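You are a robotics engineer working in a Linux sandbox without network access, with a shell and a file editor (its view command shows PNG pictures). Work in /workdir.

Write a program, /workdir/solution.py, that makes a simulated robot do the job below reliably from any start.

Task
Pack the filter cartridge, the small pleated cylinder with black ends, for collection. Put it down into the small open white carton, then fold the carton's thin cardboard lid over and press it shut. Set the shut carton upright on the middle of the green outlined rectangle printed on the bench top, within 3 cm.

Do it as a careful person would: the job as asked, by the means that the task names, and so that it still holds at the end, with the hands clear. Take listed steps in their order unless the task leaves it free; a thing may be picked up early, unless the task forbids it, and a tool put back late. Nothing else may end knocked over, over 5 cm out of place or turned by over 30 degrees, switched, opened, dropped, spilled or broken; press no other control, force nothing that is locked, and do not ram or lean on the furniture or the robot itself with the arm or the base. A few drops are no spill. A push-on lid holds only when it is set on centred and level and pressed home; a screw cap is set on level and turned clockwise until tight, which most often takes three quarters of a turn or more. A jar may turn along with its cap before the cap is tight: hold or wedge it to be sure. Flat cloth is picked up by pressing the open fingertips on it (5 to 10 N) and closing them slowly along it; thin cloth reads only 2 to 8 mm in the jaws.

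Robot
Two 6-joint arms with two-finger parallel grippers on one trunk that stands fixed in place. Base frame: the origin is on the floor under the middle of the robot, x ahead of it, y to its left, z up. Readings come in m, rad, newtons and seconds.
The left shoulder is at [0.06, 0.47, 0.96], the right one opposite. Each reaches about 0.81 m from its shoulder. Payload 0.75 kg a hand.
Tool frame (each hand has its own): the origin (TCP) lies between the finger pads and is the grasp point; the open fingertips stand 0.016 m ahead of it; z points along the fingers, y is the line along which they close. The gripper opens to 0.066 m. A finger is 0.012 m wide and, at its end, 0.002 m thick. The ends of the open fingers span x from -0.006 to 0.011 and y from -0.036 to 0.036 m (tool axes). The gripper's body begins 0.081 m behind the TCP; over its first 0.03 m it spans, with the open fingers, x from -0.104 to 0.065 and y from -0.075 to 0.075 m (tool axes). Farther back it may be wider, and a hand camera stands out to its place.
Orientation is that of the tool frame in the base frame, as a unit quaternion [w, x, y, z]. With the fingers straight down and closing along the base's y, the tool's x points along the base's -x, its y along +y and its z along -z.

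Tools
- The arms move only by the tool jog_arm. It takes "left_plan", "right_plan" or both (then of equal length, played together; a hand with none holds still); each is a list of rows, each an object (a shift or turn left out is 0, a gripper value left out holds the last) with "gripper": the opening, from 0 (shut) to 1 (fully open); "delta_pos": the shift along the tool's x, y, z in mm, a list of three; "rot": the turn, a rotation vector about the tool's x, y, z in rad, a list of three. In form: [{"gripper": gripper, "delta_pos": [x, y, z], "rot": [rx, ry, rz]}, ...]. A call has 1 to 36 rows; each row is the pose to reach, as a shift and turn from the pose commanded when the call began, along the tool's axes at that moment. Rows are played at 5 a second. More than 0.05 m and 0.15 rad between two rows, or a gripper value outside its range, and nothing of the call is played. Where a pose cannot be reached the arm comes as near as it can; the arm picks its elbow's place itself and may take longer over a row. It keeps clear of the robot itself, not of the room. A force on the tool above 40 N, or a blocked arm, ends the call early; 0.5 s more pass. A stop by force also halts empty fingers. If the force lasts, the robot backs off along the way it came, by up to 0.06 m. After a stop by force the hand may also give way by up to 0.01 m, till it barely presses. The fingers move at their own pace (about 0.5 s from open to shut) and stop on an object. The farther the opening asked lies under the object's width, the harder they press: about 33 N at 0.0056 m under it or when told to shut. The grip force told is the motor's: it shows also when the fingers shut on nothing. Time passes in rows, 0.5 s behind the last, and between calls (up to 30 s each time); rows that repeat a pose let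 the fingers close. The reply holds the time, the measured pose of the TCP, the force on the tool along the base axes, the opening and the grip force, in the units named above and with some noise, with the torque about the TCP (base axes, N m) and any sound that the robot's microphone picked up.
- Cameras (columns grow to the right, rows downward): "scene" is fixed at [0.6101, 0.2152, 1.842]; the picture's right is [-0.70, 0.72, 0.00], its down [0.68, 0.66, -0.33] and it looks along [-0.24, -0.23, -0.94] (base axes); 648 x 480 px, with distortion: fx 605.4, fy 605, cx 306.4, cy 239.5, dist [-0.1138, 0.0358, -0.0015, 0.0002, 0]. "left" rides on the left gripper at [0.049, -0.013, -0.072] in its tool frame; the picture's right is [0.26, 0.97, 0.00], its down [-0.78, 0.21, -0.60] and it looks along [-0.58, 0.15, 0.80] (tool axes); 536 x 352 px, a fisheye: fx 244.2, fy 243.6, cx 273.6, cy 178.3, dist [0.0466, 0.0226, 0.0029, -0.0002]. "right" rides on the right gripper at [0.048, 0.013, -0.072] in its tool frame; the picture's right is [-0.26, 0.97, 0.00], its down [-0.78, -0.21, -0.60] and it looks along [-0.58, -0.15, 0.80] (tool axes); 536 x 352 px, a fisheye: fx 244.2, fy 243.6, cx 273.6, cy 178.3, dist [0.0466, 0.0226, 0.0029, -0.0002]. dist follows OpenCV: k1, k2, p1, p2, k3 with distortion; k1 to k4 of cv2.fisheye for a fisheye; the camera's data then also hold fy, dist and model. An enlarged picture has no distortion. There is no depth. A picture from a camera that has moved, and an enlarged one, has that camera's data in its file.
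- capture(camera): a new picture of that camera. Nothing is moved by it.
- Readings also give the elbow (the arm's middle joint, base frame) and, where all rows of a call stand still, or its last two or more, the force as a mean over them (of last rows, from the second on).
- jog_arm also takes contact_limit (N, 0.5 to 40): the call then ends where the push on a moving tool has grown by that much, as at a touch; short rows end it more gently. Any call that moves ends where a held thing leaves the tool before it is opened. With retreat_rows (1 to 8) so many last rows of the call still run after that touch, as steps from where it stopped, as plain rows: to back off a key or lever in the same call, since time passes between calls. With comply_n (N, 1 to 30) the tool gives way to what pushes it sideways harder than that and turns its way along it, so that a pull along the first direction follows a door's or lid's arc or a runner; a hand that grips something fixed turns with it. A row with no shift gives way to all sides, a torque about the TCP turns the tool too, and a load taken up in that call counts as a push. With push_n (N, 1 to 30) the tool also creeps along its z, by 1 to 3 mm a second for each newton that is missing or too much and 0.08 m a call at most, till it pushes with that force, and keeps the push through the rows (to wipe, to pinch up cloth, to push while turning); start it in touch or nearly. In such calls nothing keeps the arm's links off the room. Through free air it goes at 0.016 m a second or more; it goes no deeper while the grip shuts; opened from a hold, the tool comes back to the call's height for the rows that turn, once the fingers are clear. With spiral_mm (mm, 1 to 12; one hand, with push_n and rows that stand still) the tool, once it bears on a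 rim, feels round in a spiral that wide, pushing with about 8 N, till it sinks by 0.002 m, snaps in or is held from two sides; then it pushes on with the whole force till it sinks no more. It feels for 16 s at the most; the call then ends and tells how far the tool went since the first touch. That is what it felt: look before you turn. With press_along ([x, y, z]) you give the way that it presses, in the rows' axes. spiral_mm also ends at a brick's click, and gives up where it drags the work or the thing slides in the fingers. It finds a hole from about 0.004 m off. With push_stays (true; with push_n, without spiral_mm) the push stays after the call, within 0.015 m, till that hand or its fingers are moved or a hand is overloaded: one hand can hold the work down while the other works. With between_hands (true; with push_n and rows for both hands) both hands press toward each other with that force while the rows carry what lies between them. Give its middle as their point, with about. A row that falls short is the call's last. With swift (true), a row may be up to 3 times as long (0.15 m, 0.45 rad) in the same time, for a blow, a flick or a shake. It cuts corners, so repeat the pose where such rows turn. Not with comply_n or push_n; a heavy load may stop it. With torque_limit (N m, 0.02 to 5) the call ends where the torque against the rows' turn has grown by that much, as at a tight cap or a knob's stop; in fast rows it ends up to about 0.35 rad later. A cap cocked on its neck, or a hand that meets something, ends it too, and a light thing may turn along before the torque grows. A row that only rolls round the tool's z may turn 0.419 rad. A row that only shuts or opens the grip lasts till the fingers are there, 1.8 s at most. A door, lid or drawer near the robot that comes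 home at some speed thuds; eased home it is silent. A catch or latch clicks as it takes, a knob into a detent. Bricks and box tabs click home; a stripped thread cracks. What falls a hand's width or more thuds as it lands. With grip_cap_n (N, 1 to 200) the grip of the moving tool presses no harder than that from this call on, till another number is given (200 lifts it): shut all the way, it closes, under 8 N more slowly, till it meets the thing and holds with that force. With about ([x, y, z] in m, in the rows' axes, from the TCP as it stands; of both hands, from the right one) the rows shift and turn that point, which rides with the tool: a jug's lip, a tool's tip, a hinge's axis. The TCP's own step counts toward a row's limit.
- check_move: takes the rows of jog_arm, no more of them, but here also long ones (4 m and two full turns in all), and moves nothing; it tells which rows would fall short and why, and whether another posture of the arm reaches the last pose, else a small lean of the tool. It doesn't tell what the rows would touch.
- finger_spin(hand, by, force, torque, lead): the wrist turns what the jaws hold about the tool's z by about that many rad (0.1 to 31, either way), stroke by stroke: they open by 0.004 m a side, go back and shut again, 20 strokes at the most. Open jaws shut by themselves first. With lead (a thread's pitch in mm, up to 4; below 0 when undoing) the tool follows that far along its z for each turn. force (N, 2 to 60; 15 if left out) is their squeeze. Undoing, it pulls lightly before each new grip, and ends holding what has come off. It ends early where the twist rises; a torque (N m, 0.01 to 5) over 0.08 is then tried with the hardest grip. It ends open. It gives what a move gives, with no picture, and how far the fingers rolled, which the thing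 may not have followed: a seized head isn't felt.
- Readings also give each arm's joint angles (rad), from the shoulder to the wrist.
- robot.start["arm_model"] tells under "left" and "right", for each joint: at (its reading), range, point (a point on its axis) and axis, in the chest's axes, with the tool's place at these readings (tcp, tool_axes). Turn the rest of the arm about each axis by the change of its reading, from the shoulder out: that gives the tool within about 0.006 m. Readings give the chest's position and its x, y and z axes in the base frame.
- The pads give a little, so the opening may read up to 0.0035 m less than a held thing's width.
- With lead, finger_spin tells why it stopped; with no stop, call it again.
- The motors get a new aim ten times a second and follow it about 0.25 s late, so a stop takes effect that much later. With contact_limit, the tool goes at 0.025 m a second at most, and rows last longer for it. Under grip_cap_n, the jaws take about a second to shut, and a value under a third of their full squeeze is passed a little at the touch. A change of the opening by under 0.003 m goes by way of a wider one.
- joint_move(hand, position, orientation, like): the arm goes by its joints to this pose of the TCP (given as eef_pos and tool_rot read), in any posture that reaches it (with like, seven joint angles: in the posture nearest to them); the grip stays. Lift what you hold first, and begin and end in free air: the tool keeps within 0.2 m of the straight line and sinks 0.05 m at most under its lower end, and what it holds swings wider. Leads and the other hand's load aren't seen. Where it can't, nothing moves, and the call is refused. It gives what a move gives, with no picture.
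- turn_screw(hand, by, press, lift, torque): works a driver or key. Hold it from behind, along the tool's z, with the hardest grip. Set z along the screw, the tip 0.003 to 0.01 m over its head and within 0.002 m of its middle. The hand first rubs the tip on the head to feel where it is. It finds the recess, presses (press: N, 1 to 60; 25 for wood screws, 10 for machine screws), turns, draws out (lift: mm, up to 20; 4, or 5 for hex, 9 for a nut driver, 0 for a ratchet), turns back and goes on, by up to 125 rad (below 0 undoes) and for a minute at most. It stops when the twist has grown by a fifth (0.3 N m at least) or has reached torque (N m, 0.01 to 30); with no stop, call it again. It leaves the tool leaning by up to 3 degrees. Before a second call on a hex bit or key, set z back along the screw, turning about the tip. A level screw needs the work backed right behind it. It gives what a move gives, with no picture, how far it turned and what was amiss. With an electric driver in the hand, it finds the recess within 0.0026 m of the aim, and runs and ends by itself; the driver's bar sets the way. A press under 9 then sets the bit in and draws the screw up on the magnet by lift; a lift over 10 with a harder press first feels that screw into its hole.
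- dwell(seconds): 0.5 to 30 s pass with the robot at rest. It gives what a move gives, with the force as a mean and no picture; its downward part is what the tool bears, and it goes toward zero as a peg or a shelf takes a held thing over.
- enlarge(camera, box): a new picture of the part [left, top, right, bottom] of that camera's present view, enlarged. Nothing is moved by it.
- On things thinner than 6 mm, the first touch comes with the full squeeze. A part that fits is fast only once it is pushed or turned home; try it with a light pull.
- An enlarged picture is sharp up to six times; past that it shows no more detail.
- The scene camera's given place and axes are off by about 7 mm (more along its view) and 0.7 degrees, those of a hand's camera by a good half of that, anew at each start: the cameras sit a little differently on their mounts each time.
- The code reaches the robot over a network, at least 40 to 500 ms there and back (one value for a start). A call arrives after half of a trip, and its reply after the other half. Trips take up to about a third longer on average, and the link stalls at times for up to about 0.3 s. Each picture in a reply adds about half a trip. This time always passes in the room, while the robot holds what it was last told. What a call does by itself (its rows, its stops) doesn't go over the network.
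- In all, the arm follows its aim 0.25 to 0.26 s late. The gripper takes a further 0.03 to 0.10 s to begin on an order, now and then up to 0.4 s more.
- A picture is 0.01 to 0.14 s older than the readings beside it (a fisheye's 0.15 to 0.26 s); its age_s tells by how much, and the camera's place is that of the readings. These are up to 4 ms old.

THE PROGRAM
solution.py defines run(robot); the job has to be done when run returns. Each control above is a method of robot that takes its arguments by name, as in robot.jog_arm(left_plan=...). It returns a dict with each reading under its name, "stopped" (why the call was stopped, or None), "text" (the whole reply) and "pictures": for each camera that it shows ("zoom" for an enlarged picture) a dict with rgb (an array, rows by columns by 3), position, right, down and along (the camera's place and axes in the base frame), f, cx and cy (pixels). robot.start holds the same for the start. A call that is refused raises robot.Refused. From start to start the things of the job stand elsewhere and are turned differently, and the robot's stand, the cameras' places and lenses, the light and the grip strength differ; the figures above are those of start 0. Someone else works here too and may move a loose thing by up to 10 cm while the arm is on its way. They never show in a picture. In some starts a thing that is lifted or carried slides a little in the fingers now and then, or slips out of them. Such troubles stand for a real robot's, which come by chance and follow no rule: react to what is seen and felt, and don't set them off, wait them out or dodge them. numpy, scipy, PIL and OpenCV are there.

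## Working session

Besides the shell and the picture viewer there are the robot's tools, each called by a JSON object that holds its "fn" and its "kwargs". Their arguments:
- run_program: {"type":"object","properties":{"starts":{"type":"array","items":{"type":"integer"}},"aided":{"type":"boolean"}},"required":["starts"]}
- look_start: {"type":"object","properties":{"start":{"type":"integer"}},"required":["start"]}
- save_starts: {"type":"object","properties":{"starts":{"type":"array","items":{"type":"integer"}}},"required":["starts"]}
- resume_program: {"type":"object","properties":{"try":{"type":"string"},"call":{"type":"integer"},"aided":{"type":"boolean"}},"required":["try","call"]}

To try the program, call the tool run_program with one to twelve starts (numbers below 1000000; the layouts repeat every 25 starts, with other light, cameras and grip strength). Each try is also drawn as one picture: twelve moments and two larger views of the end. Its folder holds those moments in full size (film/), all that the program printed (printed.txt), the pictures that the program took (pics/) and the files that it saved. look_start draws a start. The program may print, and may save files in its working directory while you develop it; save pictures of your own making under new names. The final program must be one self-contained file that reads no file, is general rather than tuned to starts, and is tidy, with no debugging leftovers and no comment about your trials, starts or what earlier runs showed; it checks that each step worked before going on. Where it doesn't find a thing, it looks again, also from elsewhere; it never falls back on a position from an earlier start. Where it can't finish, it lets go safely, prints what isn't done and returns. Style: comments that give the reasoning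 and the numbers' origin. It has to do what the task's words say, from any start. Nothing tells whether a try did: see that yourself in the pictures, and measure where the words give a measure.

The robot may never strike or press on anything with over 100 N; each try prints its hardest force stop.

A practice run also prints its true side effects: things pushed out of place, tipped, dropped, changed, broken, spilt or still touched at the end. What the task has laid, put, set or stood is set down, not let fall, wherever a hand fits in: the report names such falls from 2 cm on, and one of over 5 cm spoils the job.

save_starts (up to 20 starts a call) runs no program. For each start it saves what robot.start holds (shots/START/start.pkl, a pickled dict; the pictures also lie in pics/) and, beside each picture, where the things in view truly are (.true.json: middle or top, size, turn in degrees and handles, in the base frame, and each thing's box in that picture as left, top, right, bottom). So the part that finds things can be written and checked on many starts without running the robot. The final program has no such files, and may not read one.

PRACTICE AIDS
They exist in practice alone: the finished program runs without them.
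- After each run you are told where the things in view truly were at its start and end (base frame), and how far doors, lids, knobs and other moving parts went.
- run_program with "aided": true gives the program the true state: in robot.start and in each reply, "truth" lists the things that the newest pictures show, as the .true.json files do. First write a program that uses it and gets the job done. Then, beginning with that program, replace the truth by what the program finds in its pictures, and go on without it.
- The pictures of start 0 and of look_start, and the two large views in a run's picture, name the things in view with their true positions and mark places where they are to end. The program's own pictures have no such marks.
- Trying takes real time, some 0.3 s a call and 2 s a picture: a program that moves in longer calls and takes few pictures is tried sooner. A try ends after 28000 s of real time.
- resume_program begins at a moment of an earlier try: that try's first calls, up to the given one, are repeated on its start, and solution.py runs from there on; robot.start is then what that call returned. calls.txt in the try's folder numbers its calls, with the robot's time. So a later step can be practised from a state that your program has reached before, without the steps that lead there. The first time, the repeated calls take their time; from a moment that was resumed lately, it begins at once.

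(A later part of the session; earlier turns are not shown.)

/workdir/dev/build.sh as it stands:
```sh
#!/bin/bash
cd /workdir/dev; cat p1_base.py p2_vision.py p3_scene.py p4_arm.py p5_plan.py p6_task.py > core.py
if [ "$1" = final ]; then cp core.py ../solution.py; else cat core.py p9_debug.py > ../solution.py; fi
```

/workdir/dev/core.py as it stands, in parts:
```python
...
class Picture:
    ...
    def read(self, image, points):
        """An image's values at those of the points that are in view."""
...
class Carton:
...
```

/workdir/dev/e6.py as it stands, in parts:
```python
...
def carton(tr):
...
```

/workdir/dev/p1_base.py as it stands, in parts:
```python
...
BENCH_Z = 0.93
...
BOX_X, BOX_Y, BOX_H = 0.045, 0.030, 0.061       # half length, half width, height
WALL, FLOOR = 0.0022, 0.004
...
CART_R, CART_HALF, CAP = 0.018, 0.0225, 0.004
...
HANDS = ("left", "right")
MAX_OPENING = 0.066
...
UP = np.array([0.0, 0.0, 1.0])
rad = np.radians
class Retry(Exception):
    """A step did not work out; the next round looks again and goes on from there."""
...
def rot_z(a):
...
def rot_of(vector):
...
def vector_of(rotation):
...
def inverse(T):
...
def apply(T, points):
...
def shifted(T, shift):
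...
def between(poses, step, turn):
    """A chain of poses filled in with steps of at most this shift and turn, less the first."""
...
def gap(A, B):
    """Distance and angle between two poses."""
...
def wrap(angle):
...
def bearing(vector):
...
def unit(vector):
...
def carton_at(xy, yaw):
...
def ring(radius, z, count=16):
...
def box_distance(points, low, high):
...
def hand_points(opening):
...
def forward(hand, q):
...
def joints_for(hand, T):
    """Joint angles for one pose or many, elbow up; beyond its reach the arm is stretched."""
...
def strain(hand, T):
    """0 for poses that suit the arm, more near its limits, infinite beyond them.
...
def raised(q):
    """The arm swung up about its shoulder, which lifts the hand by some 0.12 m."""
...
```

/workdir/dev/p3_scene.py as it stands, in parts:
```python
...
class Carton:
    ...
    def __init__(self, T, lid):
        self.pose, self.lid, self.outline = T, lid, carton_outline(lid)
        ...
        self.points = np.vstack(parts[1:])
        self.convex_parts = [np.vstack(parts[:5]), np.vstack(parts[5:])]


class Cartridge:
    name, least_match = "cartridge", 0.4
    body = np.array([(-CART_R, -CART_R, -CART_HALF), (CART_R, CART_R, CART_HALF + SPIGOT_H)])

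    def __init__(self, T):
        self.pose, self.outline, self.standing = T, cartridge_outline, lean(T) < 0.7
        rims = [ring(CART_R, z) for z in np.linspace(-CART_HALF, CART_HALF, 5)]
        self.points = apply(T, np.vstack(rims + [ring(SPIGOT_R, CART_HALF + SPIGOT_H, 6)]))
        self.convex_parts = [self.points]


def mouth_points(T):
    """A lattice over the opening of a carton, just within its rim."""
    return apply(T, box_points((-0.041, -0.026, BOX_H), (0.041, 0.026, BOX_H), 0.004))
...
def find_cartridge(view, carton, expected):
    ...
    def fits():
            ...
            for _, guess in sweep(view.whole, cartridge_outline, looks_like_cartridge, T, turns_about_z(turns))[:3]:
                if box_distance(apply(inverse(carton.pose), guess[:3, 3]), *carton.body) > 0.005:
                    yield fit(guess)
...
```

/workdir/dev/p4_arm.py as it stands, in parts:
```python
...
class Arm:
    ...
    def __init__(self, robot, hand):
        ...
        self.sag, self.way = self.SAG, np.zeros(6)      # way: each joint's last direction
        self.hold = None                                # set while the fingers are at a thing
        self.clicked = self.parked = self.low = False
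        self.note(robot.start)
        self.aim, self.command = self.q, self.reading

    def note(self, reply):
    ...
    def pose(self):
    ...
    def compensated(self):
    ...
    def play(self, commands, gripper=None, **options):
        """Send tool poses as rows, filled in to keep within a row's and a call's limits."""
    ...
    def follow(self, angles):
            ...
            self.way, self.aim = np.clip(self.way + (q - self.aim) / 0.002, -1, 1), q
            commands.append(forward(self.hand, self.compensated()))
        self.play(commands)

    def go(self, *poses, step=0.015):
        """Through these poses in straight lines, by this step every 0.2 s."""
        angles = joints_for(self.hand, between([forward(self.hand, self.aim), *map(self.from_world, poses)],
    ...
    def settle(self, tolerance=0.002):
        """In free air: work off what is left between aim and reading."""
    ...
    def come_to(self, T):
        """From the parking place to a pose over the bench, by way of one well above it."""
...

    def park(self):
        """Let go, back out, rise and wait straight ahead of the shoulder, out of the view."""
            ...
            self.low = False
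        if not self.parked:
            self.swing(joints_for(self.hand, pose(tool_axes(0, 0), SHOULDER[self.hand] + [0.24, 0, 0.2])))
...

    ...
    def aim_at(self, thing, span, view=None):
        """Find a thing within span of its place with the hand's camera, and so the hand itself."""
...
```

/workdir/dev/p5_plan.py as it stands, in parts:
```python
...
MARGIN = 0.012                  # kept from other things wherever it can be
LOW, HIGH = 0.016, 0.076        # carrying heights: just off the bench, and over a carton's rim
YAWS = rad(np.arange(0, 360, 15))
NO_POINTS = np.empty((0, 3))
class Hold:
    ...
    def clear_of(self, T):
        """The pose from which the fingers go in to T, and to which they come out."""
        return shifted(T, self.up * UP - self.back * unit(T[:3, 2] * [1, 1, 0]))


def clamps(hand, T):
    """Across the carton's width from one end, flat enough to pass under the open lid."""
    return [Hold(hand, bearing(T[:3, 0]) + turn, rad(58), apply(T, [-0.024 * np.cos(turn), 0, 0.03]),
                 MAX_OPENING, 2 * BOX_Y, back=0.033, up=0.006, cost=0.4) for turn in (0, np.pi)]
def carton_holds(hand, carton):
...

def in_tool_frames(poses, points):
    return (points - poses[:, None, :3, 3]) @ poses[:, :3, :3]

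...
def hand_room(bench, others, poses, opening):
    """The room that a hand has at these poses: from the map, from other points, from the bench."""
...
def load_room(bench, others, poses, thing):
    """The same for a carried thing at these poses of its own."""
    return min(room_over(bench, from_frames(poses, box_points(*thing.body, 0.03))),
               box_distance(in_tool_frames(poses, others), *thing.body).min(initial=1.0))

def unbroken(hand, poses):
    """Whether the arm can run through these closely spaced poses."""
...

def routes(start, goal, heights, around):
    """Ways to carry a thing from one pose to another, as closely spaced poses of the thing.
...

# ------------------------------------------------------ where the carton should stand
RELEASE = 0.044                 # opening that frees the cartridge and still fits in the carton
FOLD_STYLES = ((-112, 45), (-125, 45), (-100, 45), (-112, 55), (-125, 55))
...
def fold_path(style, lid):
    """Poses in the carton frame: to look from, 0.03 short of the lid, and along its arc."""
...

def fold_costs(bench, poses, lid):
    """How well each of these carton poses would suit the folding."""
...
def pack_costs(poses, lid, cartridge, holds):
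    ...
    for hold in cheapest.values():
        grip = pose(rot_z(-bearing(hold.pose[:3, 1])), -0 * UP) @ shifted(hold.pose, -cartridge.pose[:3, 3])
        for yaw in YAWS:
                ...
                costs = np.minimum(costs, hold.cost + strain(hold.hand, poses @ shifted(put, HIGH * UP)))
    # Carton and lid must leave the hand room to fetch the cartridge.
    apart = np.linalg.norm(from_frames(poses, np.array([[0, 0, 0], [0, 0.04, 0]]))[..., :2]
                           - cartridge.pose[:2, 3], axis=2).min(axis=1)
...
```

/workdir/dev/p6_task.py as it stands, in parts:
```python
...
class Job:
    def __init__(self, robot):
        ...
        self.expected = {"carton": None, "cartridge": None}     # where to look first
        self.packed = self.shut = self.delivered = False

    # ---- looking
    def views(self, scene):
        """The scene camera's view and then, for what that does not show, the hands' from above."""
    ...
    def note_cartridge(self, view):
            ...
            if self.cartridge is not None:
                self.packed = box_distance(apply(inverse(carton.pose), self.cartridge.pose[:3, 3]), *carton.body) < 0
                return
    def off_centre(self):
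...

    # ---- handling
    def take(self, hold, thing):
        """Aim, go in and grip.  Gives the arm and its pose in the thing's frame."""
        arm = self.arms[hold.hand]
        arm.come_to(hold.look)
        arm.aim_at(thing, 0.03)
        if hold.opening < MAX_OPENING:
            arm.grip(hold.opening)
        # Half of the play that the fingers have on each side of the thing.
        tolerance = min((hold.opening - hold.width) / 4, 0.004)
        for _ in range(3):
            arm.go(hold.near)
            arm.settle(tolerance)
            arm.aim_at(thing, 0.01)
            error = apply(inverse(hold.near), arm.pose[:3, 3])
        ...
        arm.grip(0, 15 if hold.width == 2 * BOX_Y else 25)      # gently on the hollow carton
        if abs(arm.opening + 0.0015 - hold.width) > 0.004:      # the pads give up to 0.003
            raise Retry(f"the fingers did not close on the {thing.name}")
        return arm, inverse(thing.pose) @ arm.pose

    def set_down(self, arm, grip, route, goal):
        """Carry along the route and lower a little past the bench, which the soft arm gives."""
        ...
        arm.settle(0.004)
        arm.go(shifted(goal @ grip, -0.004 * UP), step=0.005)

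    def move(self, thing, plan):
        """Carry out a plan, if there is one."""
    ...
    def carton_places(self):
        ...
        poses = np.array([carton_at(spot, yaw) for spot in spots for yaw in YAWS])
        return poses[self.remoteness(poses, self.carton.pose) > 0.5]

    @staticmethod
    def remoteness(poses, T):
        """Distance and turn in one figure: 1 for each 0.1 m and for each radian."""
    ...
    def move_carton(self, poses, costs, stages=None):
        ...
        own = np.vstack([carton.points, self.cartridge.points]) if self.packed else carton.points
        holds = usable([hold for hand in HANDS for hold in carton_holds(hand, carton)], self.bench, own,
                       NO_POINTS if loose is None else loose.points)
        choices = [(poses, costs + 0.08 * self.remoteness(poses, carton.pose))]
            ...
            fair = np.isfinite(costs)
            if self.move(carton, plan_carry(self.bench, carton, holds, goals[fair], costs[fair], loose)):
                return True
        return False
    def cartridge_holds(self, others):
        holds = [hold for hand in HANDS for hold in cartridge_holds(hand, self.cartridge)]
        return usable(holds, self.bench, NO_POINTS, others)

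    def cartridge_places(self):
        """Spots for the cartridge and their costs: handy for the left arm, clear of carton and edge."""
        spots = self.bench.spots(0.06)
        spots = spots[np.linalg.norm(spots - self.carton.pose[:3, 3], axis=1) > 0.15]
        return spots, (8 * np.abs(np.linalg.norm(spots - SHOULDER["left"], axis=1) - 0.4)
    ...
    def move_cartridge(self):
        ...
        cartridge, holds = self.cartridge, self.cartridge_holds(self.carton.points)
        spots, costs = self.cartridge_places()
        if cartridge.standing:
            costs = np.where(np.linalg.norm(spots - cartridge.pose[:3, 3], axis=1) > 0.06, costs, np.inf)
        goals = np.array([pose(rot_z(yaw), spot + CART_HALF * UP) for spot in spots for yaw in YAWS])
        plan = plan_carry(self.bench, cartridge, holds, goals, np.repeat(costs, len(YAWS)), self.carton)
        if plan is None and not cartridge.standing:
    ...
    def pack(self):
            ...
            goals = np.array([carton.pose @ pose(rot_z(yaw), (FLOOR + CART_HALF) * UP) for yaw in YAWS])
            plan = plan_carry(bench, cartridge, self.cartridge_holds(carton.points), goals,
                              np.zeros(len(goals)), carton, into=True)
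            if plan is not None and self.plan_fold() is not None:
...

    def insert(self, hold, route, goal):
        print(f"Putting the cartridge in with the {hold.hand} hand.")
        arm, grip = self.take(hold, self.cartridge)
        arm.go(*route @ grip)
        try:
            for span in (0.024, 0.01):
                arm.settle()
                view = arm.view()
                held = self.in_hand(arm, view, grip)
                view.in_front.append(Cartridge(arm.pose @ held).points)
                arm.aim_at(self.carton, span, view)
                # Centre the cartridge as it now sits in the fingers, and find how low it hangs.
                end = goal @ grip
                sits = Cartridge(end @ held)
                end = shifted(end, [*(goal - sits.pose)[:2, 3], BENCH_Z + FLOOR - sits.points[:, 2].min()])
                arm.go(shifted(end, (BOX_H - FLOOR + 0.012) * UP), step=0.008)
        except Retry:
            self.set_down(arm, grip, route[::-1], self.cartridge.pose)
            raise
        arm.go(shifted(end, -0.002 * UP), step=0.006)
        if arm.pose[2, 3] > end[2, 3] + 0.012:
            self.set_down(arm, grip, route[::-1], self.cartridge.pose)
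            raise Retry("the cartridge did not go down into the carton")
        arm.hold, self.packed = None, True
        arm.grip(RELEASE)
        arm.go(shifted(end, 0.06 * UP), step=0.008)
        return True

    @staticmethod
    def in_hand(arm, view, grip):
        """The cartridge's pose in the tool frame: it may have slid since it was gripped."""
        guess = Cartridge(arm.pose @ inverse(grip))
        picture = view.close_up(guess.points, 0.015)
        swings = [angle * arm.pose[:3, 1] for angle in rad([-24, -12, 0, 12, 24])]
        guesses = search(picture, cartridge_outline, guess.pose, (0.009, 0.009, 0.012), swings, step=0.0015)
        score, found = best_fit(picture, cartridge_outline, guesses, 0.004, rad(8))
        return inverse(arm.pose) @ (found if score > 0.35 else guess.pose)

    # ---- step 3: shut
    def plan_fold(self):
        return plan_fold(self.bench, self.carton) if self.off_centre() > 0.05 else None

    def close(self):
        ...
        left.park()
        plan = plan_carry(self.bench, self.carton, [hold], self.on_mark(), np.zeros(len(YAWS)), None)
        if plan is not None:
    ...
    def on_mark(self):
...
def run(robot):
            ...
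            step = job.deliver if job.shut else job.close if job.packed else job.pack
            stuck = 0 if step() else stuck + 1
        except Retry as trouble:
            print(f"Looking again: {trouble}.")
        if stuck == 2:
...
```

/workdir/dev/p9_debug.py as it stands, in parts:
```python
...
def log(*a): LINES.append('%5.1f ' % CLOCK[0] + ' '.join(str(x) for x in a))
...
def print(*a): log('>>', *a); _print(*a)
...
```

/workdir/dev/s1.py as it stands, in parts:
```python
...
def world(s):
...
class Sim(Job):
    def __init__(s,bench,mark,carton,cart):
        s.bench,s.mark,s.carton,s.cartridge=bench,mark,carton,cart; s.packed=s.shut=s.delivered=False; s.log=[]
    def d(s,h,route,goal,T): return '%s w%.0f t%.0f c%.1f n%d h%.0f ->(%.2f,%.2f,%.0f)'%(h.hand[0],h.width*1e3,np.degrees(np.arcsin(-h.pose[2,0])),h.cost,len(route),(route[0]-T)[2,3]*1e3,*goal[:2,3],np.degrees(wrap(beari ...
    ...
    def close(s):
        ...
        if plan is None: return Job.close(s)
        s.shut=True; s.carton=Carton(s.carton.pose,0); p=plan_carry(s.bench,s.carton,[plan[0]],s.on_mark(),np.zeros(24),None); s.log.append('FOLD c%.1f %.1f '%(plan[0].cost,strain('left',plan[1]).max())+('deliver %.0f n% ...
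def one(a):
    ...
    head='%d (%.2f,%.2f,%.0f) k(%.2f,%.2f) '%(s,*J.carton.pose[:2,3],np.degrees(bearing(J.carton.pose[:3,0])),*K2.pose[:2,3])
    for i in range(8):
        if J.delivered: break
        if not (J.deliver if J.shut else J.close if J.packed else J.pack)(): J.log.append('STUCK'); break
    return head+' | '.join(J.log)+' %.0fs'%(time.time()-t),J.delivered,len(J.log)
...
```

```bash
cd /workdir/dev && cp -r /workdir/dev /workdir/dev_bak1 && python - <<'E'
def sub(f,a,b,n=1):
    s=open(f).read(); assert s.count(a)>=1,(f,a); open(f,'w').write(s.replace(a,b) if n==0 else s.replace(a,b,n))
# things know their own distance
sub('p3_scene.py','''        self.convex_parts = [np.vstack(parts[:5]), np.vstack(parts[5:])]
''','''        self.convex_parts = [np.vstack(parts[:5]), np.vstack(parts[5:])]

    def distance(self, points):
        """From the body to points in its own frame."""
        return box_distance(points, *self.body)

    def contains(self, point):
        return self.distance(apply(inverse(self.pose), point)) < 0.005
''')
sub('p3_scene.py','''        self.convex_parts = [self.points]
''','''        self.convex_parts = [self.points]

    def distance(self, points):
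        return np.maximum(box_distance(points, *self.body), np.linalg.norm(points[..., :2], axis=-1) - CART_R)
''')
sub('p3_scene.py','if box_distance(apply(inverse(carton.pose), guess[:3, 3]), *carton.body) > 0.005:','if not carton.contains(guess[:3, 3]):')
sub('p6_task.py','box_distance(apply(inverse(carton.pose), self.cartridge.pose[:3, 3]), *carton.body) < 0','carton.contains(self.cartridge.pose[:3, 3])')
s=open('p5_plan.py').read()
a=s.index('def routes('); b=s.index('# ------------------------------------------------------ where the carton')
s=s[:a]+'''def detours(a, b, around):
    """Level ways from a to b as two waypoints each: straight, then round a thing, the shortest first."""
    yield (a + b) / 2, (a + b) / 2
    yield b, b
    if around is not None:
        posts = around * [1, 1, 0] + ring(0.11, a[2], 12)
        ways = [(posts[i], posts[(i + k) % 12]) for i in range(12) for k in (-3, 0, 3)]
        yield from sorted(ways, key=lambda way: np.linalg.norm(np.diff([a, *way, b], axis=0), axis=1).sum())[:24]


def routes(start, goal, heights, around):
    """Ways to carry a thing from one pose to another, as closely spaced poses of the thing.

    It is lifted to the first height and rises to the second at the last waypoint.  On the
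    way it is turned about the vertical, either way round, and about its own y to stand it up."""
    turn = wrap(bearing(goal[:3, 1]) - bearing(start[:3, 1]))
    tip = vector_of(start[:3, :3].T @ rot_z(-turn) @ goal[:3, :3])
    a, b = start[:3, 3], goal[:3, 3]
    low, high = np.outer(heights, UP)
    for first, last in detours(a, b, around):
        places = np.array([a + low, first + low, last + low, last + high, b + high])
        turned = np.array([0, 0, 0, 0, 1] if first is b else [0, 0.5, 0.75, 0.75, 1])
        for spin in (turn, turn - np.copysign(2 * np.pi, turn)):
            marks = np.cumsum([0, *np.maximum(np.linalg.norm(np.diff(places, axis=0), axis=1) / 0.02,
                                              np.diff(turned) * (abs(spin) + np.linalg.norm(tip)) / 0.2) + 1e-6])
            at = np.union1d(marks, np.arange(0, marks[-1]))
            chain = np.array([np.interp(at, marks, column) for column in (*places.T, turned)]).T
            yield np.array([pose(rot_z(part * spin) @ start[:3, :3] @ rot_of(part * tip), place)
                            for *place, part in chain])


def plan_carry(bench, thing, holds, goals, costs, other, height, into=False):
    """The cheapest (hold, route, goal) that takes a thing to one of these goals, or None.

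    With into, the goals lie within the other thing, which is the carton."""
    if not holds or not len(goals):
        return None
    others = NO_POINTS if other is None else other.points
    around = None if other is None else other.pose[:3, 3]
    heights = (height, HIGH if into else height)
    grips = [inverse(thing.pose) @ hold.pose for hold in holds]
    lifted = goals + pose(np.eye(3), max(heights[1], 0.035) * UP) - np.eye(4)
    table = []
    for hold, grip in zip(holds, grips):
        roll = np.abs(joints_for(hold.hand, goals @ grip) - joints_for(hold.hand, hold.pose))[:, 3:].sum(axis=1)
        table.append(costs + hold.cost + 0.08 * roll
                     + np.maximum(strain(hold.hand, goals @ grip), strain(hold.hand, lifted @ grip)))
    table, pairs = np.array(table), []
    for h, g in zip(*np.unravel_index(np.argsort(table, axis=None), table.shape)):
        if np.isinf(table[h, g]) or len(pairs) == 400:
            break
        hold, end = holds[h], goals[g] @ grips[h]
        leaving = [end, shifted(end, 0.06 * UP) if into else hold.clear_of(end)]
        if hand_room(bench, others, leaving, RELEASE if into else hold.opening) > (0.003 if into else MARGIN):
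            pairs.append((hold, grips[h], goals[g]))
    # The best pairs are much alike, so a spread of the later ones is tried too.
    for hold, grip, goal in pairs[:12] + pairs[12::1 + len(pairs) // 25]:
        # A thing that stands close to another may leave with no more room than it has.
        start = shifted(thing.pose, height * UP)[None]
        least = min(MARGIN, load_room(bench, others, start, thing), hand_room(bench, others, start @ grip, hold.width))
        for route in routes(thing.pose, goal, heights, around):
            if (load_room(bench, others, route, thing) > least - 0.001 and unbroken(hold.hand, route @ grip)
                    and hand_room(bench, others, route @ grip, hold.width) > least - 0.001):
                return hold, route, goal
    return None


'''+s[b:]
s=s.replace("box_distance(in_tool_frames(poses, others), *thing.body).min(initial=1.0))","thing.distance(in_tool_frames(poses, others)).min(initial=1.0))")
a=s.index('def plan_fold('); b=s.index('def fold_costs')
s=s[:a]+'''def plan_fold(bench, carton, clamp):
    """The left hand's best path for shutting the carton in this clamp, as (cost, path)."""
    holder = apply(clamp.pose, hand_points(clamp.width))
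    options = [(np.inf, None)]
    for rank, style in enumerate(FOLD_STYLES):
        path = carton.pose @ fold_path(style, carton.lid)
        if unbroken("left", path) and hand_room(bench, holder, path, 0) > MARGIN:
            options.append((clamp.cost + strain("left", path).max() + 0.1 * rank, path))
    return min(options, key=lambda option: option[0])


'''+s[b:]
s=s.replace("grip = pose(rot_z(-bearing(hold.pose[:3, 1])), -0 * UP) @","grip = pose(rot_z(-bearing(hold.pose[:3, 1])), 0) @")
s=s.replace('''        return shifted(T, self.up * UP - self.back * unit(T[:3, 2] * [1, 1, 0]))
''','''        return shifted(T, self.up * UP - self.back * unit(T[:3, 2] * [1, 1, 0]))

    def resembles(self, other):
        distance, angle = gap(self.pose, other.pose)
        return self.hand == other.hand and distance < 0.02 and angle < 0.45
''')
open('p5_plan.py','w').write(s)

# arm
sub('p4_arm.py','''        self.hold = None                                # set while the fingers are at a thing
''','''        self.hold = None                                # set while the fingers are at a thing
        self.trail = []                                 # the way it has come with a load
''')
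sub('p4_arm.py','''            commands.append(forward(self.hand, self.compensated()))
        self.play(commands)
''','''            commands.append(forward(self.hand, self.compensated()))
        if self.trail:
            self.trail.extend(angles)
        self.play(commands)
''')
s=open('p4_arm.py').read()
a=s.index('    def park(self):'); b=s.index('        if not self.parked:')
s=s[:a]+'''    def rise(self):
        if self.low:
            self.follow(np.linspace(self.aim, raised(self.aim), 7)[1:])
            self.low = False

    def holding(self):
        """Whether the jaws stand at the thing's width, less what the pads give."""
        return max(self.hold.width - 0.0055, 0.0008) < self.opening < self.hold.width + 0.0025

    def let_go(self):
        """Open and back out.  A load that is still aloft first goes back to where it came from."""
        trail, self.trail = np.array(self.trail), []
        if len(trail):
            self.note(self.robot.dwell(seconds=1.0))
            if self.holding():
                self.follow(trail[np.abs(trail - self.q).sum(axis=1).argmin()::-1])
        self.grip(self.hold.opening)
        hold, self.hold = self.hold, None
        self.go(hold.clear_of(self.goal), step=0.008)

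    def park(self):
        """Wait, empty and open, straight ahead of the shoulder and out of the view."""
        if self.hold is not None:
            self.let_go()
        self.rise()
'''+s[b:]
open('p4_arm.py','w').write(s)

s=open('p6_task.py').read()
def rep(a,b):
    global s
    assert a in s,a
    s=s.replace(a,b)
rep('''        self.packed = self.shut = self.delivered = False
''','''        self.packed = self.shut = self.delivered = False
        self.tried, self.unsuited = [], []      # holds used and carton poses given up so far
        self.bold = False                       # set when there was no plan of the gentlest kind
''')
rep('''    # ---- handling
''','''    # ---- handling
    def usable(self, holds, own, others):
        """A hold that comes up again has failed before, so it costs more each time."""
        holds = usable(holds, self.bench, own, others)
        for hold in holds:
            hold.cost += 0.7 * sum(map(hold.resembles, self.tried))
        return holds

    def plan(self, thing, holds, goals, costs, other, into=False):
        """Things travel just off the bench, where a slip does no harm, unless there is no such way."""
        low = LOW if thing is self.carton or thing.standing else 2 * LOW
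        return plan_carry(self.bench, thing, holds, goals, costs, other, HIGH if self.bold else low, into)

''')
rep('''        arm = self.arms[hold.hand]
        arm.come_to(hold.look)
''','''        arm = self.arms[hold.hand]
        self.tried.append(hold)
        arm.come_to(hold.look)
''')
rep('''        if abs(arm.opening + 0.0015 - hold.width) > 0.004:      # the pads give up to 0.003
            raise Retry(f"the fingers did not close on the {thing.name}")
''','''        if not arm.holding():
            raise Retry(f"the fingers did not close on the {thing.name}")
        arm.trail = [arm.aim]
''')
rep('''        arm.go(shifted(goal @ grip, -0.004 * UP), step=0.005)
''','''        arm.go(shifted(goal @ grip, -0.004 * UP), step=0.005)
        arm.trail = []
''')
rep('''        return poses[self.remoteness(poses, self.carton.pose) > 0.5]
''','''        avoided = [self.carton.pose] + ([] if self.bold else self.unsuited)
        return poses[np.min([self.remoteness(poses, T) for T in avoided], axis=0) > 0.5]
''')
rep('''        holds = usable([hold for hand in HANDS for hold in carton_holds(hand, carton)], self.bench, own,
                       NO_POINTS if loose is None else loose.points)''','''        holds = self.usable([hold for hand in HANDS for hold in carton_holds(hand, carton)], own,
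                            NO_POINTS if loose is None else loose.points)''')
rep('''            if self.move(carton, plan_carry(self.bench, carton, holds, goals[fair], costs[fair], loose)):
''','''            if self.move(carton, self.plan(carton, holds, goals[fair], costs[fair], loose)):
                self.unsuited.append(carton.pose)
''')
rep("return usable(holds, self.bench, NO_POINTS, others)","return self.usable(holds, NO_POINTS, others)")
rep("plan_carry(self.bench, cartridge, holds,","self.plan(cartridge, holds,")
rep('''            plan = plan_carry(bench, cartridge, self.cartridge_holds(carton.points), goals,
                              np.zeros(len(goals)), carton, into=True)''','''            plan = self.plan(cartridge, self.cartridge_holds(carton.points), goals, 0, carton, into=True)''')
a=s.index('    def insert(self'); b=s.index('    @staticmethod\n    def in_hand')
s=s[:a]+'''    def insert(self, hold, route, goal):
        print(f"Putting the cartridge in with the {hold.hand} hand.")
        arm, grip = self.take(hold, self.cartridge)
        hold.opening, hold.up = RELEASE, 0.06
        arm.go(*route @ grip)
        for span in (0.024, 0.01):
            arm.settle()
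            view = arm.view()
            held = self.in_hand(arm, view, grip)
            view.in_front.append(Cartridge(arm.pose @ held).points)
            try:
                arm.aim_at(self.carton, span, view)
            except Retry:
                self.set_aside(arm, grip)
                raise
            # Centre the cartridge as it now sits in the fingers, and find how low it hangs.
            end = goal @ grip
            sits = Cartridge(end @ held)
            end = shifted(end, [*(goal - sits.pose)[:2, 3], BENCH_Z + FLOOR - sits.points[:, 2].min()])
            arm.go(shifted(end, (BOX_H - FLOOR + 0.012) * UP), step=0.008)
        arm.go(shifted(end, -0.002 * UP), step=0.006)
        if arm.pose[2, 3] > end[2, 3] + 0.012:
            raise Retry("the cartridge did not go down into the carton")
        arm.trail, self.packed = [], True
        return True

    def set_aside(self, arm, grip):
        """The carton may now be 0.1 m off in any direction: stand the cartridge beyond that."""
        goals = standing_on(self.cartridge_places(0.2)[0])
        tools = goals @ grip
        costs = strain(arm.hand, tools) + 0.1 * np.abs(joints_for(arm.hand, tools) - arm.aim).sum(axis=1)
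        for i in np.argsort(costs)[:np.isfinite(costs).sum()]:
            if hand_room(self.bench, NO_POINTS, tools[[i]], MAX_OPENING) > MARGIN:
                above = shifted(goals[i], 2 * LOW * UP)
                arm.rise()
                arm.come_to(above @ grip)
                self.expected["cartridge"] = goals[i]
                self.set_down(arm, grip, above[None], goals[i])
                return

'''+s[b:]
rep('''    def cartridge_places(self):
        """Spots for the cartridge and their costs: handy for the left arm, clear of carton and edge."""
        spots = self.bench.spots(0.06)
        spots = spots[np.linalg.norm(spots - self.carton.pose[:3, 3], axis=1) > 0.15]''','''    def cartridge_places(self, apart):
        """Spots for the cartridge this far from the carton, the cheaper the handier for the left arm."""
        spots = self.bench.spots(0.06)
        spots = spots[np.linalg.norm(spots - self.carton.pose[:3, 3], axis=1) > apart]''')
rep("spots, costs = self.cartridge_places()","spots, costs = self.cartridge_places(0.15)")
rep('''        goals = np.array([pose(rot_z(yaw), spot + CART_HALF * UP) for spot in spots for yaw in YAWS])
        plan = self.plan(cartridge, holds, goals, np.repeat''','''        plan = self.plan(cartridge, holds, standing_on(spots), np.repeat''')
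rep('''        return plan_fold(self.bench, self.carton) if self.off_centre() > 0.05 else None
''','''        """The right hand's clamp and the left hand's path, if the carton's place suits both."""
        for clamp in self.usable(clamps("right", self.carton.pose)[:1], self.carton.points, NO_POINTS):
            cost, path = plan_fold(self.bench, self.carton, clamp)
            if cost < (9 if self.bold else 1.6) and self.off_centre() > 0.05:
                return clamp, path
        return None
''')
rep("plan = plan_carry(self.bench, self.carton, [hold], self.on_mark(), np.zeros(len(YAWS)), None)","plan = self.plan(self.carton, [hold], self.on_mark(), 0, None)")
rep('''            stuck = 0 if step() else stuck + 1
''','''            stuck = 0 if step() else stuck + 1
            job.bold = stuck > 0
''')
open('p6_task.py','w').write(s)
sub('p5_plan.py','''def in_tool_frames(''','''def standing_on(spots):
    return np.array([pose(rot_z(yaw), spot + CART_HALF * UP) for spot in spots for yaw in YAWS]).reshape(-1, 4, 4)


def in_tool_frames(''')
# simulator
s=open('s1.py').read()
rep("s.packed=s.shut=s.delivered=False; s.log=[]","s.packed=s.shut=s.delivered=s.bold=False; s.log=[]; s.tried=[]; s.unsuited=[]")
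rep("p=plan_carry(s.bench,s.carton,[plan[0]],s.on_mark(),np.zeros(24),None)","p=s.plan(s.carton,[plan[0]],s.on_mark(),0,None)")
rep("        if not (J.deliver if J.shut else J.close if J.packed else J.pack)(): J.log.append('STUCK'); break","        ok=(J.deliver if J.shut else J.close if J.packed else J.pack)()\n        if not ok and J.bold: J.log.append('STUCK'); break\n        J.bold=not ok\n        if J.bold: J.log.append('bold')")
rep("for i in range(8):","for i in range(10):")
open('s1.py','w').write(s)
E
export OMP_NUM_THREADS=1 OPENBLAS_NUM_THREADS=1; ./build.sh && time python s1.py "range(25)"
```

```text
0 (0.51,0.08,-58) k(0.50,0.20) CARTO l w2 t30 c0.2 n23 h16 ->(0.50,0.36,-30) | IN l w36 t-15 c0.1 n16 h16 | CARTO l w2 t15 c0.2 n17 h16 ->(0.50,0.14,45) | FOLD c0.7 0.0 deliver 15 n18 4s
1 (0.30,0.05,-74) k(0.39,0.15) CARTO l w2 t-15 c0.2 n23 h16 ->(0.36,0.04,75) | IN l w36 t-15 c0.2 n15 h16  | FOLD c0.5 0.0 deliver 75 n15 4s
2 (0.43,-0.00,-57) k(0.38,0.24) CARTO l w2 t45 c0.3 n12 h16 ->(0.46,0.10,15) | CARTO l w2 t15 c0.2 n9 h16 ->(0.46,0.12,75) | IN l w36 t-15 c0.1 n20 h1 | FOLD c0.4 0.0 deliver 60 n19 7s
3 (0.52,0.08,60) k(0.55,0.32) CARTO r w60 t58 c0.9 n10 h16 ->(0.44,0.14,75) | IN l w36 t-15 c0.1 n20 h16  | FOLD c0.4 0.0 deliver 75 n12 3s
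4 (0.31,0.03,-96) k(0.40,0.16) CARTO l w2 t-15 c0.4 n13 h16 ->(0.36,0.02,0) | CARTO r w2 t30 c0.3 n11 h16 ->(0.36,0.04,75) | IN l w36 t-15 c0.1 n15 h16  | FOLD c0.6 0.0 deliver 60 n17 7s
5 (0.34,0.14,-30) k(0.35,0.31) CARTO l w2 t0 c0.2 n9 h16 ->(0.40,0.10,15) | CARTO l w2 t15 c0.2 n10 h16 ->(0.44,0.12,75) | IN l w36 t-15 c0.1 n22 h16  | FOLD c0.4 0.0 deliver 75 n16 16s
6 (0.35,0.11,-167) k(0.41,0.20) CARTO l w2 t0 c0.2 n13 h16 ->(0.36,0.06,90) | IN l w36 t-15 c0.1 n16 h16  | FOLD c0.4 0.0 deliver 75 n16 5s
7 (0.38,0.12,-24) k(0.36,0.23) CARTO l w2 t0 c0.2 n8 h16 ->(0.36,0.06,0) | CARTO l w2 t15 c0.2 n7 h16 ->(0.40,0.06,15) | CARTO l w2 t15 c0.2 n11 h16 ->(0.36,0.10,90) | IN l w36 t-8 c0.0 n14 h16  | FOLD c0.4 0.0 deliver 75 n18 17s
8 (0.41,0.13,89) k(0.27,0.06) CARTO l w2 t-15 c0.2 n8 h16 ->(0.36,0.18,90) | IN l w36 t0 c0.0 n18 h16  | FOLD c0.4 0.0 deliver 75 n22 9s
9 (0.37,-0.06,-111) k(0.40,0.18) CARTO l w2 t-45 c0.2 n26 h16 ->(0.40,0.32,-90) | CARTO l w2 t-15 c0.2 n26 h16 ->(0.40,0.06,75) | IN l w36 t-15 c0.7 n16 h1 | FOLD c0.5 0.0 deliver 60 n19 8s
10 (0.45,-0.06,62) k(0.45,0.16) CARTO r w60 t58 c0.6 n15 h16 ->(0.52,0.08,30) | CARTO l w60 t58 c1.1 n26 h16 ->(0.50,0.30,15) | IN l w36 t-8 c0.0 n15 h16 | CARTO l w2 t15 c0.2 n13 h16 ->(0.50,0.14,45) | FOLD c0.6 0.0 deliver 0 n23 6s
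11 (0.45,0.15,89) k(0.31,0.24) CARTO l w2 t0 c0.2 n8 h16 ->(0.40,0.10,90) | IN l w36 t-15 c0.1 n18 h16 | FOLD c0.4 0.0 deliver 75 n18 5s
12 (0.49,0.19,-3) k(0.33,0.17) CARTO l w2 t15 c0.2 n9 h16 ->(0.48,0.12,30) | IN l w36 t-15 c0.2 n19 h16 | FOLD c0.4 0.0 deliver 15 n17 4s
13 (0.42,0.06,-22) k(0.46,0.14) CARTO l w2 t-30 c0.2 n20 h16 ->(0.46,0.30,0) | IN l w36 t-15 c0.1 n15 h1 | CARTO l w2 t-15 c0.2 n16 h16 ->(0.46,0.08,15) | FOLD c0.4 0.0 deliver -15 n18 4s
14 (0.35,-0.03,98) k(0.32,0.22) CARTO l w2 t30 c0.2 n10 h16 ->(0.36,0.08,105) | IN l w36 t-15 c0.1 n16 h16 | FOLD c0.4 0.0 deliver 75 n19 4s
15 (0.45,-0.00,-118) k(0.36,0.26) CARTO l w2 t45 c1.2 n16 h16 ->(0.40,0.08,15) | CARTO l w2 t15 c0.2 n7 h16 ->(0.36,0.06,0) | CARTO l w2 t15 c0.2 n12 h16 ->(0.36,0.12,90) | IN l w36 t0 c0.0 n15 h16  | FOLD c0.4 0.0 deliver 90 n14 20s
16 (0.47,0.03,-171) k(0.40,0.13) CARTO l w2 t-45 c0.2 n28 h16 ->(0.46,0.30,-165) | IN l w36 t0 c0.0 n22 h16 | CARTO l w2 t0 c0.2 n16 h16 ->(0.40,0.14,90) | FOLD c0.4 0.0 deliver 75 n18 5s
17 (0.42,0.13,-113) k(0.33,0.21) CARTO l w2 t0 c0.2 n17 h16 ->(0.36,0.08,105) | IN l w36 t-15 c0.1 n15 h16  | FOLD c0.5 0.0 deliver 90 n17 6s
18 (0.32,-0.07,81) k(0.29,0.18) CARTO l w2 t-45 c0.2 n11 h16 ->(0.36,0.06,90) | IN l w36 t-15 c0.1 n17 h16 | FOLD c0.4 0.0 deliver 60 n21 4s
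19 (0.45,0.11,-18) k(0.35,0.21) CARTO l w2 t15 c0.2 n9 h16 ->(0.40,0.06,15) | CARTO l w2 t15 c0.2 n7 h16 ->(0.44,0.10,15) | CARTO l w2 t15 c0.2 n10 h16 ->(0.40,0.08,75) | IN l w36 t-15 c0.3 n19 h16  | FOLD c0.6 0.0 deliver 60 n20 16s
20 (0.48,-0.01,-130) k(0.40,0.12) CARTO l w2 t30 c1.1 n19 h16 ->(0.46,0.26,-105) | IN l w36 t0 c0.0 n16 h16 | CARTO l w2 t0 c0.2 n20 h16 ->(0.46,0.14,75) | FOLD c0.4 0.0 deliver 60 n20 5s
21 (0.42,0.08,119) k(0.28,0.02) CARTO l w2 t15 c0.2 n8 h16 ->(0.40,0.14,90) | IN l w36 t-15 c0.1 n19 h16 | FOLD c0.4 0.0 deliver 75 n20 5s
22 (0.38,-0.05,-135) k(0.33,0.22) CARTO l w2 t30 c0.9 n17 h16 ->(0.40,0.12,105) | IN l w36 t-15 c0.1 n17 h16 | FOLD c0.8 0.0 deliver 105 n16 4s
23 (0.30,0.07,-5) k(0.33,0.15) CARTO l w2 t15 c0.2 n12 h16 ->(0.36,0.02,75) | IN l w36 t-15 c0.1 n18 h16 | FOLD c0.5 0.0 deliver 75 n13 3s
24 (0.35,-0.01,-175) k(0.34,0.20) CARTO l w2 t30 c0.2 n13 h16 ->(0.40,0.08,90) | IN l w36 t-15 c0.3 n16 h16 | FOLD c0.4 0.0 deliver 75 n15 4s
25 25 [ 0  0  0 13  8  4]
real	1m29.162s
user	2m52.742s
sys	0m0.287s
```

```bash
cd /workdir/dev && export OMP_NUM_THREADS=1 OPENBLAS_NUM_THREADS=1 && cat > d1.py <<'E'
import sys
sys.argv=['x']
exec(open('s1.py').read().split("if __name__")[0])
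for s,xy,yaw in ((19,(0.40,0.06),15),(5,(0.40,0.10),15)):
    d,M,B,C,K=world(s)
    if xy: C=Carton(carton_at(xy,rad(yaw)),130)
    J=Sim(B,M,C,K)
    goals=np.array([C.pose@pose(rot_z(y),(FLOOR+CART_HALF)*UP) for y in YAWS])
    holds=J.cartridge_holds(C.points); others=C.points
    grips = [inverse(K.pose) @ hold.pose for hold in holds]
    lifted = goals + pose(np.eye(3), (HIGH) * UP) - np.eye(4)
    rows=[]
    for hold, grip in zip(holds, grips):
        roll = np.abs(joints_for(hold.hand, goals @ grip) - joints_for(hold.hand, hold.pose))[:, 3:].sum(axis=1)
        c=hold.cost + 0.08 * roll+ np.maximum(strain(hold.hand, goals @ grip), strain(hold.hand, lifted @ grip))
        for g,cc in zip(goals,c):
            end=g@grip
            if np.isfinite(cc) and hand_room(B,others,[end,shifted(end,0.06*UP)],RELEASE)>0.003: rows.append((cc,hold,grip,g))
    rows.sort(key=lambda r:r[0]); print(s,len(rows))
    for cc,hold,grip,g in rows[:3]+rows[10::8]:
        out=[]
        for route in list(routes(K.pose,g,(LOW,HIGH),C.pose[:3,3]))[::2]:
            out.append('x' if not unbroken(hold.hand,route@grip) else '%d/%d'%(1e3*hand_room(B,others,route@grip,hold.width),1e3*load_room(B,others,route,K)))
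        print('  %.2f'%cc,hold.hand,'tilt %.0f'%np.degrees(np.arcsin(-hold.pose[2,0])),'hd %.0f'%np.degrees(bearing(hold.pose[:3,1])-np.pi/2),'-> %.0f'%np.degrees(wrap(bearing((g@grip)[:3,1])-np.pi/2-bearing(C.pose[:3,0]))),' '.join(out))
E
python d1.py
```

```text
19 35
  0.26 left tilt -15 hd -255 -> 90 -2/-16 -8/-11 -2/-15 -2/-15 -5/-8 -5/-11 -3/8 x -9/6 x -9/3 x x -10/5 x x -5/-11 x x x -5/-11 x -9/-15 x -9/-16 x
  0.28 left tilt -15 hd 90 -> 90 -6/-17 -10/-11 -1/-14 -2/-16 -5/-8 -3/-7 -8/9 x -10/6 x -10/3 x x -10/5 x x -9/-11 x x x -8/-11 x -10/-15 x -9/-16 x
  0.30 left tilt -15 hd 75 -> 90 -8/-13 -10/-11 -2/-17 -1/-16 -7/-11 -1/-10 -9/9 x -10/6 x -10/3 x x -10/5 x x -10/-11 x x x -10/-11 x -10/-15 x -10/-16 x
  0.70 left tilt -15 hd -165 -> 90 x x x x x x x x x x x x x x x x x x x x x x x x x x
  1.14 left tilt -8 hd 15 -> 90 -10/-16 x -3/-15 -1/-15 -10/-9 -2/-11 -10/8 x -10/6 x -10/4 x x -10/5 x x -10/-11 x x x -10/-11 x -10/-15 x x x
  1.38 left tilt -8 hd -195 -> 90 x x x x x x x x x x x x x x x x x x x x x x x x x x
  2.12 left tilt -8 hd -210 -> 90 x x x x x x x x x x x x x x x x x x x x x x x x x x
5 69
  0.08 left tilt -15 hd -240 -> 90 -1/-16 -10/-12 -2/-15 -1/-16 -5/-11 -3/-7 -1/9 0/8 x x -10/5 x -10/3 -10/5 x x x -9/-7 -8/-11 -6/14 x x -9/-14 x -10/-15 x
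  0.10 left tilt -15 hd -255 -> 90 -1/-14 -10/-12 -2/-17 -2/-16 -6/-9 -5/-11 -1/9 -4/8 x x -10/5 -9/8 -10/3 -9/5 x -9/-14 x -5/-7 -6/-11 -6/14 x x -9/-14 x -10/-15 x
  0.12 left tilt -15 hd 90 -> 90 -1/-16 -10/-12 -2/-15 -1/-16 -3/-11 -6/-7 -2/9 -7/8 x x -10/5 -10/8 -10/3 -9/5 x -10/-14 x -8/-7 -8/-11 -9/14 x x -10/-14 x -10/-15 x
  0.22 left tilt -15 hd 30 -> 90 0/-16 x -1/-14 -3/-15 -1/-8 -8/-9 8/8 -10/9 x x -10/5 -10/8 -10/3 -10/5 x -10/-14 x -10/-7 -10/-11 -9/14 x x -10/-14 x -10/-15 x
  0.28 left tilt -8 hd 15 -> 90 -1/-13 x -2/-17 -3/-15 -2/-9 -10/-11 x -10/8 x x -10/5 -10/8 -10/3 x x x x -10/-7 -10/-11 x x x -10/-14 x -10/-15 x
  0.41 left tilt -15 hd -120 -> 90 x x x x x x x x x x x x x x x x x x x x x x x x x x
  0.47 left tilt -8 hd -120 -> 90 x x x x x x x x x x x x x x x x x x x x x x x x x x
  0.68 left tilt -15 hd -60 -> 90 -2/-16 x -3/-15 -3/-15 -2/-9 -10/-9 x -9/9 x x -10/5 -10/8 -10/3 x x x x -10/-7 -10/-11 x x x x x -10/-15 x
  0.87 left tilt 0 hd 45 -> 90 -2/-15 -10/-12 -3/-15 -3/-16 -9/-11 -6/-7 x -9/8 x x -10/5 -10/8 -10/3 x x x x -10/-7 -10/-11 x x x -10/-14 x -10/-15 x
  1.03 left tilt 0 hd -75 -> 90 -6/-16 -9/-12 -6/-16 -6/-16 -6/-10 -10/-11 x 5/9 x x -10/5 -9/8 -10/3 x x x x -10/-8 -10/-11 x x x x x -10/-15 x
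  1.18 left tilt 0 hd -180 -> 90 x x x x x x x x x x x x x x x x x x x x x x x x x x
```

```bash
cd /workdir/dev && python - <<'E'
def sub(f,a,b):
    s=open(f).read(); assert s.count(a)==1,(f,a); open(f,'w').write(s.replace(a,b))
sub('p5_plan.py','''        posts = around * [1, 1, 0] + ring(0.11, a[2], 12)
        ways = [(posts[i], posts[(i + k) % 12]) for i in range(12) for k in (-3, 0, 3)]
        yield from sorted(ways, key=lambda way: np.linalg.norm(np.diff([a, *way, b], axis=0), axis=1).sum())[:24]
''','''        inner, outer = (around * [1, 1, 0] + ring(radius, a[2], 12) for radius in (0.11, 0.15))
        for ways in (zip(inner, inner), [(outer[(i + k) % 12], inner[i]) for i in range(12) for k in (-2, 2)]):
            yield from sorted(ways, key=lambda way: np.linalg.norm(np.diff([a, *way, b], axis=0), axis=1).sum())[:8]
''')
sub('p5_plan.py','''    # Carton and lid must leave the hand room to fetch the cartridge.
''','''    # The way in is long if the lid stands between.
    costs += 1.5 * np.maximum(np.sum(unit(cartridge.pose[:3, 3] - poses[:, :3, 3]) * poses[:, :3, 1], axis=1) - 0.3, 0)
    # Carton and lid must leave the hand room to fetch the cartridge.
''')
E
export OMP_NUM_THREADS=1 OPENBLAS_NUM_THREADS=1; ./build.sh && time python s1.py "range(25)" '' 3
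```

```text
0 (0.51,0.08,-58) k(0.50,0.20) CARTO l w2 t30 c0.2 n25 h16 ->(0.50,0.36,-30) | IN l w36 t-15 c0.1 n16 h16 | CARTO l w2 t15 c0.2 n17 h16 ->(0.50,0.14,45) | FOLD c0.7 0.0 deliver 15 n18 4s
9 (0.37,-0.06,-111) k(0.40,0.18) CARTO l w2 t-45 c0.2 n26 h16 ->(0.40,0.32,-90) | CARTO l w2 t-15 c0.2 n26 h16 ->(0.40,0.06,75) | IN l w36 t-15 c0.7 n16 h1 | FOLD c0.5 0.0 deliver 60 n19 8s
10 (0.45,-0.06,62) k(0.45,0.16) CARTO r w60 t58 c0.6 n15 h16 ->(0.52,0.08,30) | CARTO l w2 t-15 c1.5 n16 h16 ->(0.54,0.30,30) | IN l w36 t-15 c0.1 n18 h16 | CARTO l w2 t15 c0.2 n13 h16 ->(0.50,0.14,45) | FOLD c0.6 0.0 deliver 0 n23 6s
13 (0.42,0.06,-22) k(0.46,0.14) CARTO l w2 t30 c0.2 n20 h16 ->(0.46,0.30,0) | IN l w36 t-15 c0.1 n15 h1 | CARTO l w2 t-15 c0.2 n16 h16 ->(0.46,0.08,15) | FOLD c0.4 0.0 deliver -15 n18 4s
16 (0.47,0.03,-171) k(0.40,0.13) CARTO l w2 t30 c0.3 n23 h16 ->(0.46,0.32,0) | IN l w36 t0 c0.0 n18 h16 | CARTO l w2 t0 c0.2 n13 h16 ->(0.40,0.18,45) | FOLD c0.4 0.0 deliver 15 n20 6s
20 (0.48,-0.01,-130) k(0.40,0.12) CARTO l w2 t30 c1.1 n19 h16 ->(0.46,0.26,-105) | IN l w36 t0 c0.0 n16 h16 | CARTO l w2 t0 c0.2 n20 h16 ->(0.46,0.14,75) | FOLD c0.4 0.0 deliver 60 n20 5s
23 (0.30,0.07,-5) k(0.33,0.15) CARTO l w2 t0 c0.2 n14 h16 ->(0.36,0.04,105) | CARTO l w2 t-15 c0.2 n7 h16 ->(0.36,0.02,75) | IN l w36 t-15 c0.3 n17 h1 | FOLD c0.5 0.0 deliver 75 n14 5s
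25 25 [ 0  0  1 17  6  1]
real	0m57.690s
user	1m53.414s
sys	0m0.216s
```

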